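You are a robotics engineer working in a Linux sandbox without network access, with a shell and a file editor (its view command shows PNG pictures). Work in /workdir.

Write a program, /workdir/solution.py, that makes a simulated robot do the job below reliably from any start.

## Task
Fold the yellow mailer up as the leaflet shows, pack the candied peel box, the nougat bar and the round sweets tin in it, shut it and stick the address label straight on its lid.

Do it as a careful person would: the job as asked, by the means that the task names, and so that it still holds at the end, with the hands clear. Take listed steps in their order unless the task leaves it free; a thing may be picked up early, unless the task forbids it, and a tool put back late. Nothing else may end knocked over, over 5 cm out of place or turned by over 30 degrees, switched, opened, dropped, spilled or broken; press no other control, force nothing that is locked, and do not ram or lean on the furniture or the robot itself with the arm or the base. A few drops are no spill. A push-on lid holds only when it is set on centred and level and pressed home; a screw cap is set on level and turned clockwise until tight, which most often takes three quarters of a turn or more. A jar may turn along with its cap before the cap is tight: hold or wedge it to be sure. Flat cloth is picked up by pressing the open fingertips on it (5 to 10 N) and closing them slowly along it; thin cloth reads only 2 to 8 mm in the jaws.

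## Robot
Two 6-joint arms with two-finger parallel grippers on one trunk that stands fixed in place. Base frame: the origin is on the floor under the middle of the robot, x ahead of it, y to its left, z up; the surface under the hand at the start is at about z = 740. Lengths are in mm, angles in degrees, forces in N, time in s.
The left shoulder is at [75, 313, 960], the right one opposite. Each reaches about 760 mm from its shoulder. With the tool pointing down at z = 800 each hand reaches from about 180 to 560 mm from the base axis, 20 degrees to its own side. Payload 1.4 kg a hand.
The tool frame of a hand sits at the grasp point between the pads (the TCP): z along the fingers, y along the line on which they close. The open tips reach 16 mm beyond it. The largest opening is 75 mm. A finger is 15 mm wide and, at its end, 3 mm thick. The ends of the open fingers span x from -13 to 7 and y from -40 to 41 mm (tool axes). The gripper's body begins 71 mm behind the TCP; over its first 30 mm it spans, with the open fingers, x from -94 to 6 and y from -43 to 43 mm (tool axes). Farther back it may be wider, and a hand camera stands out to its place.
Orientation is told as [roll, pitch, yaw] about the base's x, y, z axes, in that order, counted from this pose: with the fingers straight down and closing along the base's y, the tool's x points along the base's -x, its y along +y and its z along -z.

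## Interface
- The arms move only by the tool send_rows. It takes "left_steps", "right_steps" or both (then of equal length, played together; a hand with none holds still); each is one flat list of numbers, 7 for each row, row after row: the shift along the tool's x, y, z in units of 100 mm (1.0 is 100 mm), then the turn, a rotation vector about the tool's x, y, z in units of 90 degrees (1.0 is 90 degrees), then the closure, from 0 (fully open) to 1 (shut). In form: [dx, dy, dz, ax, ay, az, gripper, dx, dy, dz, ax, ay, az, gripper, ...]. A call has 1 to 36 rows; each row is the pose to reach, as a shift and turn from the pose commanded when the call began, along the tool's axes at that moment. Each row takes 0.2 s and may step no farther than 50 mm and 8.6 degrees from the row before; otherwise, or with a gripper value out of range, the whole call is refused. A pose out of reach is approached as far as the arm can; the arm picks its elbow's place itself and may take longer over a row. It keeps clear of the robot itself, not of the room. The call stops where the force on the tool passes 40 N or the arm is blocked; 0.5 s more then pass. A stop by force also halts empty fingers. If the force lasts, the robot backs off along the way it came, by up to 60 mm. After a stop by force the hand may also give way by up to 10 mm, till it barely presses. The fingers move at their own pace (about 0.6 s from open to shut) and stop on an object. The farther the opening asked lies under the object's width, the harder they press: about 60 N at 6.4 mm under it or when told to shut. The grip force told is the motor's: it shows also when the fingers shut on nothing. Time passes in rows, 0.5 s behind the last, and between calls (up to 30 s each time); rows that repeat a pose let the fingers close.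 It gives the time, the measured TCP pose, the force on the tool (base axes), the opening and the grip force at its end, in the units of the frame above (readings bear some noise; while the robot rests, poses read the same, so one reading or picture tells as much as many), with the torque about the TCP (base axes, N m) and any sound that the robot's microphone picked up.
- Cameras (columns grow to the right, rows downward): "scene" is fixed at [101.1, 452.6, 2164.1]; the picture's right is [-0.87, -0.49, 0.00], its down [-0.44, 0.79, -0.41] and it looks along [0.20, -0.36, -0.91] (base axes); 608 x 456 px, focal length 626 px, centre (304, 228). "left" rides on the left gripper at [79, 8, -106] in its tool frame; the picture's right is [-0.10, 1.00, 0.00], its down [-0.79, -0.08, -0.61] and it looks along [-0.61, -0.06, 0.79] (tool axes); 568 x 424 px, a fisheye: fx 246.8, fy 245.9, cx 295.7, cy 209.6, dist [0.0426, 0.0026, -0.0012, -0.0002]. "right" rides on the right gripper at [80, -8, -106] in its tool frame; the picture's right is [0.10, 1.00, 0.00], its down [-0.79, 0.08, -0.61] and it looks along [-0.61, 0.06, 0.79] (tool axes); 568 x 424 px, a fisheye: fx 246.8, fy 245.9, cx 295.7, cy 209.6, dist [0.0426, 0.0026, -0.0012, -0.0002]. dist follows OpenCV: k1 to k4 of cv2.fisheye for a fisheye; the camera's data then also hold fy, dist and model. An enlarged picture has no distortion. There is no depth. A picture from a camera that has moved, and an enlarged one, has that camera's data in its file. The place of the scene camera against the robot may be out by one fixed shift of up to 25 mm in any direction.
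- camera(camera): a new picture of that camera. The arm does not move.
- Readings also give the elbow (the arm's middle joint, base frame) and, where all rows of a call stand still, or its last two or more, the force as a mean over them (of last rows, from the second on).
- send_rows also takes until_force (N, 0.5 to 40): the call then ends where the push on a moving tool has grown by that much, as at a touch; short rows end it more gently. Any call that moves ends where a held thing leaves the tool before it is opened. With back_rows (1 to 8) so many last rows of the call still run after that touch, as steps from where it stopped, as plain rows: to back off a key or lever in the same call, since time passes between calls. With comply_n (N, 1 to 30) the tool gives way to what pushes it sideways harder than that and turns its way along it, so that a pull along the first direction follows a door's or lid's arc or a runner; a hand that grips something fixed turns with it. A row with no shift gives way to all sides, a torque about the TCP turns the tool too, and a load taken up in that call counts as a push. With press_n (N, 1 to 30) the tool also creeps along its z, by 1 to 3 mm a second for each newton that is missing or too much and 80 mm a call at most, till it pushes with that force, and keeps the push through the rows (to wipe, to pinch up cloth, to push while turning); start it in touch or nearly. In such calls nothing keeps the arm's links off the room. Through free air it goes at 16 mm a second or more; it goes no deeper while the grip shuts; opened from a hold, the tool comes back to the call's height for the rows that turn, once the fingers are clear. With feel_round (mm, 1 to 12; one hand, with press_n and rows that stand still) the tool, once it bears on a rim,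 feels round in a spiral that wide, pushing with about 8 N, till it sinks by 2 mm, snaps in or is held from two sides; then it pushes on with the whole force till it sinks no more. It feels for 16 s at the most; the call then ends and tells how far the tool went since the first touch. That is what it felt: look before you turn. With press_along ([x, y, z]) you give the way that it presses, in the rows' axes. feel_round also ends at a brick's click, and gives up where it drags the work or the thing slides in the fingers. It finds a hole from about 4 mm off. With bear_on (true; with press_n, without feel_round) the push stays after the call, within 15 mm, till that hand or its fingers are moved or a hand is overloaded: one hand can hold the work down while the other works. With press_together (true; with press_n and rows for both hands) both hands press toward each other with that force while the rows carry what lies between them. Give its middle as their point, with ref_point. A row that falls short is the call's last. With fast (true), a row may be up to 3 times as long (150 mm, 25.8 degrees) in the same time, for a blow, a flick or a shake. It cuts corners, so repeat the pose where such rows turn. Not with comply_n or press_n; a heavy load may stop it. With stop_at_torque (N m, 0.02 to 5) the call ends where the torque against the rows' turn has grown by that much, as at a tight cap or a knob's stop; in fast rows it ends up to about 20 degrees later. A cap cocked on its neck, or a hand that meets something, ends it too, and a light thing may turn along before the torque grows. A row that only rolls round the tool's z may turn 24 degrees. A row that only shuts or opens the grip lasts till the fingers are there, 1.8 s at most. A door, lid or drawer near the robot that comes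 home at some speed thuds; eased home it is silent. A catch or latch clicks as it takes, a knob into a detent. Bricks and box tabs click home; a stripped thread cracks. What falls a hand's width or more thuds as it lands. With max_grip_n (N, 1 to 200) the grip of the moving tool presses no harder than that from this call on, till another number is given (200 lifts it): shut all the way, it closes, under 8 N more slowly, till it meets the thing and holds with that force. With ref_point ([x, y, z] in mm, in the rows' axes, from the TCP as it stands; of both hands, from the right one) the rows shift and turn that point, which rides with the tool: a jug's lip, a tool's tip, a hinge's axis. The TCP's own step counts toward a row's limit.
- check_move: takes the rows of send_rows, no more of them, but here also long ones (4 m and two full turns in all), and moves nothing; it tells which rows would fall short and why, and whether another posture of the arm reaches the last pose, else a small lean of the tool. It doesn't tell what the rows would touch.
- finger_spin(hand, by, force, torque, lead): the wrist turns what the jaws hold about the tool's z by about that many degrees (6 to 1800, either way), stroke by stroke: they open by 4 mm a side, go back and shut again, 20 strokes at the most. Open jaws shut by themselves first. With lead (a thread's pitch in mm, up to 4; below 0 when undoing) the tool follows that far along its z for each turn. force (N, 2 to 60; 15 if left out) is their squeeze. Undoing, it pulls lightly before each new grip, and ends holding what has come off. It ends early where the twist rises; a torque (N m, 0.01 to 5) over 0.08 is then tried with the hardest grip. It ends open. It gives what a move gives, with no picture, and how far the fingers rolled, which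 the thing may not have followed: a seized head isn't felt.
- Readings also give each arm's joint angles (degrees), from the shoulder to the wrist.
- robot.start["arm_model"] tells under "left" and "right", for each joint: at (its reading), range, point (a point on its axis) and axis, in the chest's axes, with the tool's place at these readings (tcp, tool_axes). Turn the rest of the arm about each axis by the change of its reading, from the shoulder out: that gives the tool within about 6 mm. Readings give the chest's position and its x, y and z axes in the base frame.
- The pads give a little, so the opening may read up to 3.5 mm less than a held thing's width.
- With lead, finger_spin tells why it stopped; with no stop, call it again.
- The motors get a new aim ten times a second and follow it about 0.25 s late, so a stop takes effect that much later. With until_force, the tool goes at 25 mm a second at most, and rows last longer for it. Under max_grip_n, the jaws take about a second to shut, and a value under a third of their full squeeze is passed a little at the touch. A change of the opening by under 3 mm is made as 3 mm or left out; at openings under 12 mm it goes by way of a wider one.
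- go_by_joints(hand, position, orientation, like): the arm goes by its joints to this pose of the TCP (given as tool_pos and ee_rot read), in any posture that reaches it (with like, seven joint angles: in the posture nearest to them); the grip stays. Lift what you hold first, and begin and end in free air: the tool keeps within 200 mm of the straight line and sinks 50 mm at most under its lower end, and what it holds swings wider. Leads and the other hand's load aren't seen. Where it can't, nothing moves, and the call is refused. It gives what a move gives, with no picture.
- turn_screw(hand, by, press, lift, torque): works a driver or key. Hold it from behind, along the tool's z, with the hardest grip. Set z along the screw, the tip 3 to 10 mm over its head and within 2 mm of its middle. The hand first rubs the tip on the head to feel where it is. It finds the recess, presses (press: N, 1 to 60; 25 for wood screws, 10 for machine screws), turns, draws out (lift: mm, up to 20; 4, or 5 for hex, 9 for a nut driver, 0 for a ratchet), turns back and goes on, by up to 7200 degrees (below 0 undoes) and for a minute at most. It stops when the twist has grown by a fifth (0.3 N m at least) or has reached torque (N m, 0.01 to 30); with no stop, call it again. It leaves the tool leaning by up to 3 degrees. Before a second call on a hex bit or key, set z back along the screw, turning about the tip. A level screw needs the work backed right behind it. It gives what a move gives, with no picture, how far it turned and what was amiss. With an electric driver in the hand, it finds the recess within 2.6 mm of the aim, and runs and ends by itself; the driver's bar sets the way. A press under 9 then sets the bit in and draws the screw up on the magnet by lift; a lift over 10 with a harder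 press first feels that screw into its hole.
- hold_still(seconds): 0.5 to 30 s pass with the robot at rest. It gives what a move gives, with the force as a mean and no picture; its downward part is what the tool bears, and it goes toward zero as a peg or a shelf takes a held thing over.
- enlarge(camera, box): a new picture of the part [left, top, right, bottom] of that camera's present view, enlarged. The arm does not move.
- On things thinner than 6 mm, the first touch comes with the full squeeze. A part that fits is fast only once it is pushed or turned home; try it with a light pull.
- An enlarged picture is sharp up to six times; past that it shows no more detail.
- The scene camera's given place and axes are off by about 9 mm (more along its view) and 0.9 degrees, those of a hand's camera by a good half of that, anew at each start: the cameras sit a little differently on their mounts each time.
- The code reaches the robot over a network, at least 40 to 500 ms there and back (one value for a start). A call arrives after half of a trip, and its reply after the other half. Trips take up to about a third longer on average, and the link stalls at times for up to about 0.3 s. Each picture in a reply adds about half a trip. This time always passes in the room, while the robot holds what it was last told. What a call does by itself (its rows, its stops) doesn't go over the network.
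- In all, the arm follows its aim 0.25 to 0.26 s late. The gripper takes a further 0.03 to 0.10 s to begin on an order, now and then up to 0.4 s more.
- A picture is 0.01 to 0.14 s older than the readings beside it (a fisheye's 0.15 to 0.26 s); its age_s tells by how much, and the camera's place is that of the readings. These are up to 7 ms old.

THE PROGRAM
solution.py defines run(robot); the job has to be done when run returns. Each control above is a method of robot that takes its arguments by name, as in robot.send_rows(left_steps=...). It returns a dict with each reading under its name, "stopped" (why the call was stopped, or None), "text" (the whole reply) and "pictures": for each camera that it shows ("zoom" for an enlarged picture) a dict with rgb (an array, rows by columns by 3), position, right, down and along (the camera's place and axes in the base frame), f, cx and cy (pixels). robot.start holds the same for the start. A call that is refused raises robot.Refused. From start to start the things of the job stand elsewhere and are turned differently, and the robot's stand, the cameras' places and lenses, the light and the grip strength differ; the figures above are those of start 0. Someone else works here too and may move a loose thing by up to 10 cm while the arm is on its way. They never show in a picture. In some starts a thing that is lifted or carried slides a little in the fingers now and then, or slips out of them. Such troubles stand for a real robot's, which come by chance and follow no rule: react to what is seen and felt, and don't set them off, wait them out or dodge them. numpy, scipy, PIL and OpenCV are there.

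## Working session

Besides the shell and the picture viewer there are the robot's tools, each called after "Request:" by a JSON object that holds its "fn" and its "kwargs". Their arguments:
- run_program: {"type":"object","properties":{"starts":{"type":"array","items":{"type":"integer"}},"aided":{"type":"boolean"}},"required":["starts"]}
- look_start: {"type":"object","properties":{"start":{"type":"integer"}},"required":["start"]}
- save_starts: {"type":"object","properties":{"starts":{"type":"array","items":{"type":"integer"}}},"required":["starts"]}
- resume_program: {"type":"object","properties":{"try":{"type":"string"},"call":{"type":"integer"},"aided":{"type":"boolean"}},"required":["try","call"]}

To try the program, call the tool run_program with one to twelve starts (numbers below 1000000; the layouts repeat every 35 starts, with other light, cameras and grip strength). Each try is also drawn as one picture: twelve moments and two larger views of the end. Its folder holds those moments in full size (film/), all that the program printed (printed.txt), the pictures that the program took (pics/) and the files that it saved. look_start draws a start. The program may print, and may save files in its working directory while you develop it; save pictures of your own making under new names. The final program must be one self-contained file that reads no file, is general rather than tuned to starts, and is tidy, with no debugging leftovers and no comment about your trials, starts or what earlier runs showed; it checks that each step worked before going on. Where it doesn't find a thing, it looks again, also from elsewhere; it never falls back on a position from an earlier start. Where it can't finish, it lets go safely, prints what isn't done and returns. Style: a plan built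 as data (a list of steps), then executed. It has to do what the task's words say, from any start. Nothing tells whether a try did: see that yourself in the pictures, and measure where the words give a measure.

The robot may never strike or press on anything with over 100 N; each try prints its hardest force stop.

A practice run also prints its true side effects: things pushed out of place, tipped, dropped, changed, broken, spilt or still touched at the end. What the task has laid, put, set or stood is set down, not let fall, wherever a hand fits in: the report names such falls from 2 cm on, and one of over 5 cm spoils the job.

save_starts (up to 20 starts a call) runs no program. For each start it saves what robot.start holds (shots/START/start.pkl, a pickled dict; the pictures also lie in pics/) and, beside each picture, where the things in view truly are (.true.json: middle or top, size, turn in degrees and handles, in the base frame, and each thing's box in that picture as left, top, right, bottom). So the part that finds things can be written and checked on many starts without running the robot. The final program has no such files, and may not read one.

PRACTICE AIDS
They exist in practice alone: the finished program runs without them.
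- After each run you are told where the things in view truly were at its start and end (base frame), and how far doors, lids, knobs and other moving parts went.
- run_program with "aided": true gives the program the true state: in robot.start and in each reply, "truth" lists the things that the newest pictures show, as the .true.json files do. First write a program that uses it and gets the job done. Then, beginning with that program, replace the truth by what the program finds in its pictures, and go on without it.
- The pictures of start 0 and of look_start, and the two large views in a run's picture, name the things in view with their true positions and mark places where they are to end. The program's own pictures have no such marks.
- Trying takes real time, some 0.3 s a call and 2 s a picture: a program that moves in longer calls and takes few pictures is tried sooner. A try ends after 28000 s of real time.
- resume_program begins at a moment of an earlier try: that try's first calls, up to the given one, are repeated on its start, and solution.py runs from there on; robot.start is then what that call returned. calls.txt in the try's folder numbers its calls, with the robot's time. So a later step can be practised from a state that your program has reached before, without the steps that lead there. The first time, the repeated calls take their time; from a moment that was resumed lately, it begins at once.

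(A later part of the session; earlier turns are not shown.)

Request:
{"fn": "run_program", "kwargs": {"starts": [1,2,3,4,9,12], "aided": true}}

```text
start 1: the program ran to its end; ended at 723 s after 308 calls; force stops 0; side effects: parcel is still touched; parcel left side is still touched; parcel left roll is still touched; parcel left inner is still touched; picture: runs/061_start1/film.png
truly, at the start (base frame, mm): yellow mailer middle [364.0, -58.0, 741.0], turned -70.0 degrees; candied peel box middle [401.0, 362.0, 757.0], turned -128.0 degrees; yellow mailer inside top [368.0, -56.0, 743.0], turned -70.0 degrees; nougat bar middle [467.0, 317.0, 757.0], turned -121.0 degrees; round sweets tin middle [335.0, 407.0, 757.0], turned -124.0 degrees; address label middle [409.0, -397.0, 815.0], turned -105.0 degrees; yellow mailer front wall middle [279.0, -88.0, 741.0], turned to 0.0 degrees (shut 90.0, open 0.0); yellow mailer right front ear middle [317.0, -190.0, 741.0], turned to -0.0 degrees (shut 90.0, open 0.0); yellow mailer right outer wall middle [407.0, -175.0, 741.0], turned to -0.0 degrees (shut 90.0, open 0.0); yellow mailer left front ear middle [243.0, 15.0, 741.0], turned to -0.0 degrees (shut 90.0, open 0.0); yellow mailer back wall middle [449.0, -27.0, 741.0], turned to -0.0 degrees (shut 90.0, open 0.0); yellow mailer right wall top middle [420.0, -213.0, 741.0], turned to 0.0 degrees (shut 90.0, open 0.0); yellow mailer left outer wall middle [322.0, 60.0, 741.0], turned to -0.0 degrees (shut 90.0, open 0.0); yellow mailer right back ear middle [485.0, -130.0, 741.0], turned to 0.0 degrees (shut 90.0, open 0.0); yellow mailer right inner wall middle [433.0, -250.0, 741.0], turned to 0.0 degrees (shut 90.0, open 0.0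); yellow mailer left back ear middle [411.0, 75.0, 741.0], turned to 0.0 degrees (shut 90.0, open 0.0)
truly, at the end (base frame, mm): yellow mailer middle [411.0, -44.0, 741.0], turned -84.0 degrees; candied peel box middle [401.0, 362.0, 757.0], turned -128.0 degrees; yellow mailer inside top [415.0, -43.0, 743.0], turned -84.0 degrees; nougat bar middle [467.0, 317.0, 757.0], turned -121.0 degrees; round sweets tin middle [335.0, 407.0, 757.0], turned -124.0 degrees; address label middle [409.0, -397.0, 815.0], turned -105.0 degrees; yellow mailer left inner wall middle [395.0, 118.0, 778.0], turned to 88.7 degrees (shut 90.0, open 0.0); yellow mailer left wall top middle [395.0, 120.0, 742.0], turned to 9.9 degrees (shut 90.0, open 0.0); yellow mailer left outer wall middle [398.0, 81.0, 741.0], turned to -0.0 degrees (shut 90.0, open 0.0); yellow mailer right outer wall middle [423.0, -168.0, 742.0], turned to 0.0 degrees (shut 90.0, open 0.0); yellow mailer left front ear middle [343.0, 55.0, 779.0], turned to 32.7 degrees (shut 90.0, open 0.0); yellow mailer right back ear middle [482.0, -146.0, 776.0], turned to -0.9 degrees (shut 90.0, open 0.0); yellow mailer back wall middle [472.0, -38.0, 777.0], turned to 78.3 degrees (shut 90.0, open 0.0); yellow mailer right front ear middle [352.0, -159.0, 773.0], turned to -1.3 degrees (shut 90.0, open 0.0); yellow mailer front wall middle [341.0, -51.0, 774.0], turned to 64.7 degrees (shut 90.0, open 0.0); yellow mailer left back ear middle [440.0, 46.0, 781.0], turned to 86.5 degrees (shut 90.0, open 0.0)
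truly, parts that move: yellow mailer front wall turns from 90 (shut) to 0 (open) degrees: 0 at the start, 0 to 135.9 on the way, 64.7 at the end; yellow mailer right front ear turns from 90 (shut) to 0 (open) degrees: -0 at the start, -1.9 to 1.3 on the way, -1.3 at the end; yellow mailer right outer wall turns from 90 (shut) to 0 (open) degrees: -0 at the start, -0.1 to 1.2 on the way, 0 at the end; yellow mailer left front ear turns from 90 (shut) to 0 (open) degrees: -0 at the start, -1.8 to 55.3 on the way, 32.7 at the end; yellow mailer back wall turns from 90 (shut) to 0 (open) degrees: -0 at the start, -0 to 139 on the way, 78.3 at the end; yellow mailer right wall top turns from 90 (shut) to 0 (open) degrees: 0 at the start, -0.3 to 2 on the way, 0.8 at the end; yellow mailer left outer wall turns from 90 (shut) to 0 (open) degrees: -0 at the start, -1.2 to 24.6 on the way, -0 at the end; yellow mailer right back ear turns from 90 (shut) to 0 (open) degrees: 0 at the start, -6.4 to 0.2 on the way, -0.9 at the end
stopped 10 Trouble('the tabs of a side wall did not click into the base')

start 2: the program ran to its end; ended at 1069 s after 538 calls; force stops 0; side effects: none; picture: runs/061_start2/film.png
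truly, at the start (base frame, mm): yellow mailer middle [426.0, -100.0, 741.0], turned -74.0 degrees; candied peel box middle [516.0, 342.0, 757.0], turned -22.0 degrees; yellow mailer inside top [430.0, -99.0, 743.0], turned -74.0 degrees; nougat bar middle [540.0, 419.0, 757.0], turned -15.0 degrees; round sweets tin middle [492.0, 266.0, 757.0], turned -18.0 degrees; address label middle [364.0, -429.0, 815.0], turned -81.0 degrees; yellow mailer front wall middle [339.0, -125.0, 741.0], turned to 0.0 degrees (shut 90.0, open 0.0); yellow mailer left front ear middle [310.0, -20.0, 741.0], turned to -0.0 degrees (shut 90.0, open 0.0); yellow mailer left outer wall middle [391.0, 20.0, 741.0], turned to -0.0 degrees (shut 90.0, open 0.0); yellow mailer left wall top middle [380.0, 58.0, 741.0], turned to 0.0 degrees (shut 90.0, open 0.0); yellow mailer right front ear middle [371.0, -229.0, 741.0], turned to -0.0 degrees (shut 90.0, open 0.0); yellow mailer left inner wall middle [370.0, 96.0, 741.0], turned to 0.0 degrees (shut 90.0, open 0.0); yellow mailer back wall middle [513.0, -75.0, 741.0], turned to -0.0 degrees (shut 90.0, open 0.0); yellow mailer left back ear middle [481.0, 29.0, 741.0], turned to 0.0 degrees (shut 90.0, open 0.0); yellow mailer right outer wall middle [461.0, -220.0, 741.0], turned to -0.0 degrees (shut 90.0, open 0.0); yellow mailer right wall top middle [472.0, -258.0, 741.0], turned to 0.0 degrees (shut 90.0, open 0.0)
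truly, at the end (base frame, mm): yellow mailer middle [389.0, -3.0, 741.0], turned -68.0 degrees; candied peel box middle [369.0, 25.0, 751.0], turned 23.0 degrees; nougat bar middle [383.0, -7.0, 768.0], turned -68.0 degrees; address label middle [410.0, -18.0, 815.0], turned -66.0 degrees; label feeder middle [406.0, -422.0, 777.0], turned -81.0 degrees; order board middle [516.0, 342.0, 744.0], turned -18.0 degrees; yellow mailer left wall top middle [357.0, 76.0, 815.0], turned to 89.2 degrees (shut 90.0, open 0.0)
truly, parts that move: yellow mailer front wall turns from 90 (shut) to 0 (open) degrees: 0 at the start, 0 to 139.4 on the way, 89.3 at the end; yellow mailer left front ear turns from 90 (shut) to 0 (open) degrees: -0 at the start, -6.6 to 165.4 on the way, 89.5 at the end; yellow mailer left outer wall turns from 90 (shut) to 0 (open) degrees: -0 at the start, -0 to 91.3 on the way, 89.6 at the end; yellow mailer left wall top turns from 90 (shut) to 0 (open) degrees: 0 at the start, -0.4 to 92 on the way, 89.2 at the end; yellow mailer right front ear turns from 90 (shut) to 0 (open) degrees: -0 at the start, -6.6 to 163.5 on the way, 89.5 at the end; yellow mailer left inner wall turns from 90 (shut) to 0 (open) degrees: 0 at the start, 0 to 125.9 on the way, 90.2 at the end; yellow mailer back wall turns from 90 (shut) to 0 (open) degrees: -0 at the start, -0 to 137.8 on the way, 91 at the end; yellow mailer left back ear turns from 90 (shut) to 0 (open) degrees: 0 at the start, -4.5 to 148.1 on the way, 89.5 at the end
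all done

start 3: the program ran to its end; ended at 347 s after 151 calls; force stops 0; side effects: parcel is still touched; parcel left side is still touched; parcel left inner is still touched; picture: runs/061_start3/film.png
truly, at the start (base frame, mm): yellow mailer middle [444.0, -46.0, 741.0], turned -58.0 degrees; candied peel box middle [415.0, 360.0, 757.0], turned 104.0 degrees; yellow mailer inside top [448.0, -44.0, 743.0], turned -58.0 degrees; nougat bar middle [339.0, 335.0, 757.0], turned 111.0 degrees; round sweets tin middle [491.0, 385.0, 757.0], turned 108.0 degrees; address label middle [469.0, -386.0, 815.0], turned -90.0 degrees; order board middle [415.0, 360.0, 744.0], turned 108.0 degrees; yellow mailer left inner wall middle [335.0, 127.0, 741.0], turned to 0.0 degrees (shut 90.0, open 0.0); label feeder middle [512.0, -386.0, 777.0], turned -90.0 degrees; yellow mailer left wall top middle [356.0, 93.0, 741.0], turned to 0.0 degrees (shut 90.0, open 0.0); yellow mailer left outer wall middle [378.0, 60.0, 741.0], turned to -0.0 degrees (shut 90.0, open 0.0); yellow mailer left back ear middle [462.0, 94.0, 741.0], turned to 0.0 degrees (shut 90.0, open 0.0); yellow mailer right front ear middle [427.0, -186.0, 741.0], turned to -0.0 degrees (shut 90.0, open 0.0); yellow mailer left lid wing middle [540.0, 138.0, 741.0], turned to 0.0 degrees (shut 90.0, open 0.0); yellow mailer left front ear middle [311.0, -1.0, 741.0], turned to -0.0 degrees (shut 90.0, open 0.0); yellow mailer right inner wall middle [553.0, -218.0, 741.0], turned to 0.0 degrees (shut 90.0, open 0.0)
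truly, at the end (base frame, mm): yellow mailer middle [415.0, -22.0, 741.0], turned -90.0 degrees; candied peel box middle [415.0, 360.0, 757.0], turned 104.0 degrees; yellow mailer inside top [419.0, -22.0, 743.0], turned -90.0 degrees; nougat bar middle [339.0, 335.0, 757.0], turned 111.0 degrees; round sweets tin middle [491.0, 385.0, 757.0], turned 108.0 degrees; address label middle [469.0, -386.0, 815.0], turned -90.0 degrees; yellow mailer left wall top middle [416.0, 143.0, 741.0], turned to -0.1 degrees (shut 90.0, open 0.0); yellow mailer left outer wall middle [416.0, 103.0, 741.0], turned to -0.0 degrees (shut 90.0, open 0.0); yellow mailer left inner wall middle [417.0, 181.0, 753.0], turned to 19.0 degrees (shut 90.0, open 0.0); yellow mailer left front ear middle [357.0, 88.0, 776.0], turned to -1.0 degrees (shut 90.0, open 0.0); yellow mailer right outer wall middle [415.0, -147.0, 742.0], turned to 0.0 degrees (shut 90.0, open 0.0); yellow mailer right back ear middle [477.0, -131.0, 776.0], turned to -1.0 degrees (shut 90.0, open 0.0); yellow mailer back wall middle [478.0, -22.0, 777.0], turned to 76.7 degrees (shut 90.0, open 0.0); yellow mailer right front ear middle [356.0, -130.0, 776.0], turned to -1.0 degrees (shut 90.0, open 0.0); yellow mailer front wall middle [357.0, -21.0, 777.0], turned to 82.8 degrees (shut 90.0, open 0.0); yellow mailer left back ear middle [479.0, 87.0, 776.0], turned to -1.0 degrees (shut 90.0, open 0.0)
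truly, parts that move: yellow mailer left inner wall turns from 90 (shut) to 0 (open) degrees: 0 at the start, 0 to 46.2 on the way, 19 at the end; yellow mailer left wall top turns from 90 (shut) to 0 (open) degrees: 0 at the start, -0.3 to 0.4 on the way, -0.1 at the end; yellow mailer left outer wall turns from 90 (shut) to 0 (open) degrees: -0 at the start, -0 to -0 on the way, -0 at the end; yellow mailer left back ear turns from 90 (shut) to 0 (open) degrees: 0 at the start, -6.3 to 8 on the way, -1 at the end; yellow mailer right front ear turns from 90 (shut) to 0 (open) degrees: -0 at the start, -6.1 to 1.3 on the way, -1 at the end; yellow mailer left lid wing turns from 90 (shut) to 0 (open) degrees: 0 at the start, 0 to 0.7 on the way, 0.6 at the end; yellow mailer left front ear turns from 90 (shut) to 0 (open) degrees: -0 at the start, -6.1 to -0 on the way, -1 at the end; yellow mailer right inner wall turns from 90 (shut) to 0 (open) degrees: 0 at the start, 0 to 45.9 on the way, 22 at the end
stopped 9 Trouble('a hand met something in its way')

start 4: the program ran to its end; ended at 577 s after 279 calls; force stops 1, the hardest at 40 N; side effects: parcel is still touched; parcel left side is still touched; parcel left inner is still touched; picture: runs/061_start4/film.png
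truly, at the start (base frame, mm): yellow mailer middle [312.0, 138.0, 741.0], turned -106.0 degrees; candied peel box middle [298.0, 523.0, 757.0], turned -96.0 degrees; yellow mailer inside top [316.0, 137.0, 743.0], turned -106.0 degrees; nougat bar middle [378.0, 520.0, 757.0], turned -89.0 degrees; round sweets tin middle [218.0, 526.0, 757.0], turned -92.0 degrees; address label middle [332.0, -235.0, 815.0], turned -85.0 degrees; yellow mailer right outer wall middle [278.0, 18.0, 741.0], turned to -0.0 degrees (shut 90.0, open 0.0); yellow mailer right wall top middle [267.0, -20.0, 741.0], turned to 0.0 degrees (shut 90.0, open 0.0); yellow mailer right inner wall middle [256.0, -58.0, 741.0], turned to 0.0 degrees (shut 90.0, open 0.0); yellow mailer right front ear middle [197.0, 58.0, 741.0], turned to -0.0 degrees (shut 90.0, open 0.0); yellow mailer right back ear middle [368.0, 9.0, 741.0], turned to 0.0 degrees (shut 90.0, open 0.0); yellow mailer front wall middle [226.0, 163.0, 741.0], turned to 0.0 degrees (shut 90.0, open 0.0); yellow mailer back wall middle [400.0, 114.0, 741.0], turned to -0.0 degrees (shut 90.0, open 0.0); order board middle [298.0, 523.0, 744.0], turned -92.0 degrees; yellow mailer right lid wing middle [456.0, -11.0, 741.0], turned to 0.0 degrees (shut 90.0, open 0.0); label feeder middle [375.0, -231.0, 777.0], turned -85.0 degrees
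truly, at the end (base frame, mm): yellow mailer middle [398.0, 127.0, 741.0], turned -79.0 degrees; candied peel box middle [298.0, 523.0, 757.0], turned -96.0 degrees; yellow mailer inside top [402.0, 128.0, 743.0], turned -79.0 degrees; nougat bar middle [378.0, 520.0, 757.0], turned -89.0 degrees; round sweets tin middle [218.0, 526.0, 757.0], turned -92.0 degrees; address label middle [332.0, -235.0, 815.0], turned -85.0 degrees; yellow mailer left inner wall middle [370.0, 279.0, 776.0], turned to 105.0 degrees (shut 90.0, open 0.0); yellow mailer left wall top middle [368.0, 289.0, 742.0], turned to 7.1 degrees (shut 90.0, open 0.0); yellow mailer left outer wall middle [375.0, 250.0, 741.0], turned to -0.0 degrees (shut 90.0, open 0.0); yellow mailer right outer wall middle [421.0, 4.0, 741.0], turned to 0.0 degrees (shut 90.0, open 0.0); yellow mailer left front ear middle [322.0, 220.0, 778.0], turned to 30.1 degrees (shut 90.0, open 0.0); yellow mailer right back ear middle [478.0, 31.0, 776.0], turned to -1.0 degrees (shut 90.0, open 0.0); yellow mailer back wall middle [458.0, 138.0, 778.0], turned to 79.2 degrees (shut 90.0, open 0.0); yellow mailer left back ear middle [419.0, 221.0, 780.0], turned to 81.3 degrees (shut 90.0, open 0.0); yellow mailer right front ear middle [350.0, 7.0, 773.0], turned to -0.4 degrees (shut 90.0, open 0.0); yellow mailer front wall middle [330.0, 114.0, 774.0], turned to 64.2 degrees (shut 90.0, open 0.0)
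truly, parts that move: yellow mailer right outer wall turns from 90 (shut) to 0 (open) degrees: -0 at the start, -0 to 0.1 on the way, 0 at the end; yellow mailer right wall top turns from 90 (shut) to 0 (open) degrees: 0 at the start, -0.2 to 0.9 on the way, 0.1 at the end; yellow mailer right inner wall turns from 90 (shut) to 0 (open) degrees: 0 at the start, 0 to 45.8 on the way, 21.7 at the end; yellow mailer right front ear turns from 90 (shut) to 0 (open) degrees: -0 at the start, -1.6 to 1.4 on the way, -0.4 at the end; yellow mailer right back ear turns from 90 (shut) to 0 (open) degrees: 0 at the start, -8.2 to 0.3 on the way, -1 at the end; yellow mailer front wall turns from 90 (shut) to 0 (open) degrees: 0 at the start, 0 to 134.6 on the way, 64.2 at the end; yellow mailer back wall turns from 90 (shut) to 0 (open) degrees: -0 at the start, -0 to 140.2 on the way, 79.2 at the end; yellow mailer right lid wing turns from 90 (shut) to 0 (open) degrees: 0 at the start, 0 to 0 on the way, 0 at the end
stopped 10 Trouble('the tabs of a side wall did not click into the base')

start 9: the program ran to its end; ended at 672 s after 277 calls; force stops 0; side effects: parcel is still touched; parcel left side is still touched; parcel left roll is still touched; picture: runs/061_start9/film.png
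truly, at the start (base frame, mm): yellow mailer middle [435.0, 34.0, 741.0], turned -83.0 degrees; candied peel box middle [438.0, 418.0, 757.0], turned -110.0 degrees; yellow mailer inside top [439.0, 34.0, 743.0], turned -83.0 degrees; nougat bar middle [515.0, 396.0, 757.0], turned -103.0 degrees; round sweets tin middle [361.0, 440.0, 757.0], turned -106.0 degrees; address label middle [381.0, -294.0, 815.0], turned -79.0 degrees; label feeder middle [423.0, -286.0, 777.0], turned -79.0 degrees; yellow mailer right inner wall middle [458.0, -169.0, 741.0], turned to 0.0 degrees (shut 90.0, open 0.0); order board middle [438.0, 418.0, 744.0], turned -106.0 degrees; yellow mailer right wall top middle [453.0, -130.0, 741.0], turned to 0.0 degrees (shut 90.0, open 0.0); yellow mailer right front ear middle [359.0, -84.0, 741.0], turned to -0.0 degrees (shut 90.0, open 0.0); yellow mailer right outer wall middle [449.0, -90.0, 741.0], turned to -0.0 degrees (shut 90.0, open 0.0); yellow mailer left inner wall middle [412.0, 237.0, 741.0], turned to 0.0 degrees (shut 90.0, open 0.0); yellow mailer left wall top middle [416.0, 198.0, 741.0], turned to 0.0 degrees (shut 90.0, open 0.0); yellow mailer right back ear middle [536.0, -64.0, 741.0], turned to 0.0 degrees (shut 90.0, open 0.0)
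truly, at the end (base frame, mm): yellow mailer middle [408.0, 51.0, 741.0], turned -91.0 degrees; candied peel box middle [438.0, 418.0, 757.0], turned -110.0 degrees; yellow mailer inside top [412.0, 51.0, 743.0], turned -91.0 degrees; nougat bar middle [515.0, 396.0, 757.0], turned -103.0 degrees; round sweets tin middle [361.0, 440.0, 757.0], turned -106.0 degrees; address label middle [381.0, -294.0, 815.0], turned -79.0 degrees; yellow mailer left outer wall middle [409.0, 139.0, 778.0], turned to 89.8 degrees (shut 90.0, open 0.0); yellow mailer left inner wall middle [409.0, 132.0, 781.0], turned to 109.6 degrees (shut 90.0, open 0.0); yellow mailer left front ear middle [375.0, 136.0, 779.0], turned to 89.5 degrees (shut 90.0, open 0.0); yellow mailer left back ear middle [445.0, 135.0, 780.0], turned to 89.5 degrees (shut 90.0, open 0.0); yellow mailer left wall top middle [409.0, 136.0, 816.0], turned to 69.3 degrees (shut 90.0, open 0.0); yellow mailer right outer wall middle [407.0, -74.0, 741.0], turned to 0.0 degrees (shut 90.0, open 0.0); yellow mailer right back ear middle [467.0, -59.0, 776.0], turned to -1.0 degrees (shut 90.0, open 0.0); yellow mailer back wall middle [468.0, 50.0, 778.0], turned to 81.6 degrees (shut 90.0, open 0.0); yellow mailer right front ear middle [348.0, -58.0, 776.0], turned to -1.0 degrees (shut 90.0, open 0.0); yellow mailer front wall middle [350.0, 51.0, 777.0], turned to 82.4 degrees (shut 90.0, open 0.0)
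truly, parts that move: yellow mailer right inner wall turns from 90 (shut) to 0 (open) degrees: 0 at the start, 0 to 36.1 on the way, 16.1 at the end; yellow mailer right wall top turns from 90 (shut) to 0 (open) degrees: 0 at the start, -0.4 to 1.1 on the way, 0.3 at the end; yellow mailer right front ear turns from 90 (shut) to 0 (open) degrees: -0 at the start, -5.4 to 1.4 on the way, -1 at the end; yellow mailer right outer wall turns from 90 (shut) to 0 (open) degrees: -0 at the start, -0.1 to 0.8 on the way, 0 at the end; yellow mailer left inner wall turns from 90 (shut) to 0 (open) degrees: 0 at the start, 0 to 133.4 on the way, 109.6 at the end; yellow mailer left wall top turns from 90 (shut) to 0 (open) degrees: 0 at the start, -0.3 to 69.7 on the way, 69.3 at the end; yellow mailer right back ear turns from 90 (shut) to 0 (open) degrees: 0 at the start, -6.7 to 8 on the way, -1 at the end; yellow mailer left front ear turns from 90 (shut) to 0 (open) degrees: -0 at the start, -5.4 to 149.2 on the way, 89.5 at the end
stopped 10 Trouble('the tabs of a side wall did not click into the base')

start 12: the program ran to its end; ended at 234 s after 106 calls; force stops 0; side effects: none; picture: runs/061_start12/film.png
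truly, at the start (base frame, mm): yellow mailer middle [369.0, -47.0, 741.0], turned -120.0 degrees; candied peel box middle [438.0, 334.0, 757.0], turned 175.0 degrees; yellow mailer inside top [372.0, -49.0, 743.0], turned -120.0 degrees; nougat bar middle [436.0, 254.0, 757.0], turned -178.0 degrees; round sweets tin middle [440.0, 414.0, 757.0], turned 179.0 degrees; address label middle [327.0, -414.0, 815.0], turned -68.0 degrees; yellow mailer right front ear middle [237.0, -97.0, 741.0], turned to -0.0 degrees (shut 90.0, open 0.0); yellow mailer front wall middle [291.0, -2.0, 741.0], turned to 0.0 degrees (shut 90.0, open 0.0); yellow mailer right outer wall middle [307.0, -155.0, 741.0], turned to -0.0 degrees (shut 90.0, open 0.0); yellow mailer right wall top middle [287.0, -190.0, 741.0], turned to 0.0 degrees (shut 90.0, open 0.0); yellow mailer right inner wall middle [267.0, -224.0, 741.0], turned to 0.0 degrees (shut 90.0, open 0.0); yellow mailer right back ear middle [392.0, -186.0, 741.0], turned to 0.0 degrees (shut 90.0, open 0.0); yellow mailer left front ear middle [346.0, 92.0, 741.0], turned to -0.0 degrees (shut 90.0, open 0.0); yellow mailer back wall middle [447.0, -92.0, 741.0], turned to -0.0 degrees (shut 90.0, open 0.0); order board middle [438.0, 334.0, 744.0], turned 179.0 degrees; yellow mailer left outer wall middle [431.0, 62.0, 741.0], turned to -0.0 degrees (shut 90.0, open 0.0)
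truly, at the end (base frame, mm): yellow mailer middle [355.0, -39.0, 742.0], turned -93.0 degrees; candied peel box middle [438.0, 334.0, 757.0], turned 175.0 degrees; yellow mailer inside top [359.0, -39.0, 743.0], turned -93.0 degrees; nougat bar middle [436.0, 254.0, 757.0], turned -178.0 degrees; round sweets tin middle [440.0, 414.0, 757.0], turned 179.0 degrees; address label middle [327.0, -414.0, 815.0], turned -68.0 degrees; label feeder middle [367.0, -398.0, 777.0], turned -68.0 degrees; yellow mailer right inner wall middle [345.0, -243.0, 742.0], turned to 0.0 degrees (shut 90.0, open 0.0); order board middle [438.0, 334.0, 744.0], turned 179.0 degrees; yellow mailer right wall top middle [347.0, -204.0, 742.0], turned to 0.0 degrees (shut 90.0, open 0.0); yellow mailer right outer wall middle [349.0, -164.0, 742.0], turned to -0.0 degrees (shut 90.0, open 0.0); yellow mailer right front ear middle [261.0, -144.0, 742.0], turned to 0.1 degrees (shut 90.0, open 0.0); yellow mailer left inner wall middle [364.0, 163.0, 754.0], turned to 19.5 degrees (shut 90.0, open 0.0); yellow mailer left wall top middle [363.0, 126.0, 742.0], turned to 0.1 degrees (shut 90.0, open 0.0); yellow mailer right back ear middle [439.0, -152.0, 742.0], turned to 0.1 degrees (shut 90.0, open 0.0)
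truly, parts that move: yellow mailer right front ear turns from 90 (shut) to 0 (open) degrees: -0 at the start, -0.1 to 0.1 on the way, 0.1 at the end; yellow mailer front wall turns from 90 (shut) to 0 (open) degrees: 0 at the start, 0 to 0.1 on the way, 0 at the end; yellow mailer right outer wall turns from 90 (shut) to 0 (open) degrees: -0 at the start, -0.1 to 0.6 on the way, -0 at the end; yellow mailer right wall top turns from 90 (shut) to 0 (open) degrees: 0 at the start, 0 to 0.1 on the way, 0 at the end; yellow mailer right inner wall turns from 90 (shut) to 0 (open) degrees: 0 at the start, 0 to 0.1 on the way, 0 at the end; yellow mailer right back ear turns from 90 (shut) to 0 (open) degrees: 0 at the start, 0 to 0.5 on the way, 0.1 at the end; yellow mailer left front ear turns from 90 (shut) to 0 (open) degrees: -0 at the start, -0.1 to 0.1 on the way, 0.1 at the end; yellow mailer back wall turns from 90 (shut) to 0 (open) degrees: -0 at the start, -0 to 0.2 on the way, -0 at the end
stopped 3 Trouble('the flat mailer does not slide to its place')
```

```bash
cd /workdir && ls && wc -l dev/*.py && cat lg.sh && cat solution.py
```

```text
dev
dev_ctx10_backup
dev_ctx9_backup
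lg.sh
pics
runs
shots
solution.py
start0
    25 dev/base.py
   376 dev/ctl.py
    50 dev/dry.py
    35 dev/dryall.py
    13 dev/drysol.py
     8 dev/ed.py
    31 dev/fake.py
   337 dev/fold.py
    41 dev/geo.py
   134 dev/goods.py
   123 dev/harness.py
    87 dev/kin.py
   142 dev/label.py
   136 dev/lid.py
   170 dev/mailer.py
    14 dev/offl.py
    77 dev/plan.py
    14 dev/show.py
     9 dev/stats.py
   168 dev/steps.py
   122 dev/things.py
   155 dev/vis.py
  2267 total
# usage: lg.sh start [from-pattern] ; newest run of that start
f=$(ls -d /workdir/runs/*_start$1 | tail -1)/log.txt
sed -n "/${2:-.}/,/${3:-NEVER}/p" $f | grep -v '^  File\|^    [a-z~^]\|^Trace' | sed 's/,t0//g; s/tuck flap/tk/; s/the force on the //; s/passed its limit//' | cut -c1-${W:-190}
import sys; sys.path.insert(0,'/workdir/dev')
from steps import *
from harness import execute
def run(robot):
    execute(robot,Rig,PLAN)
```

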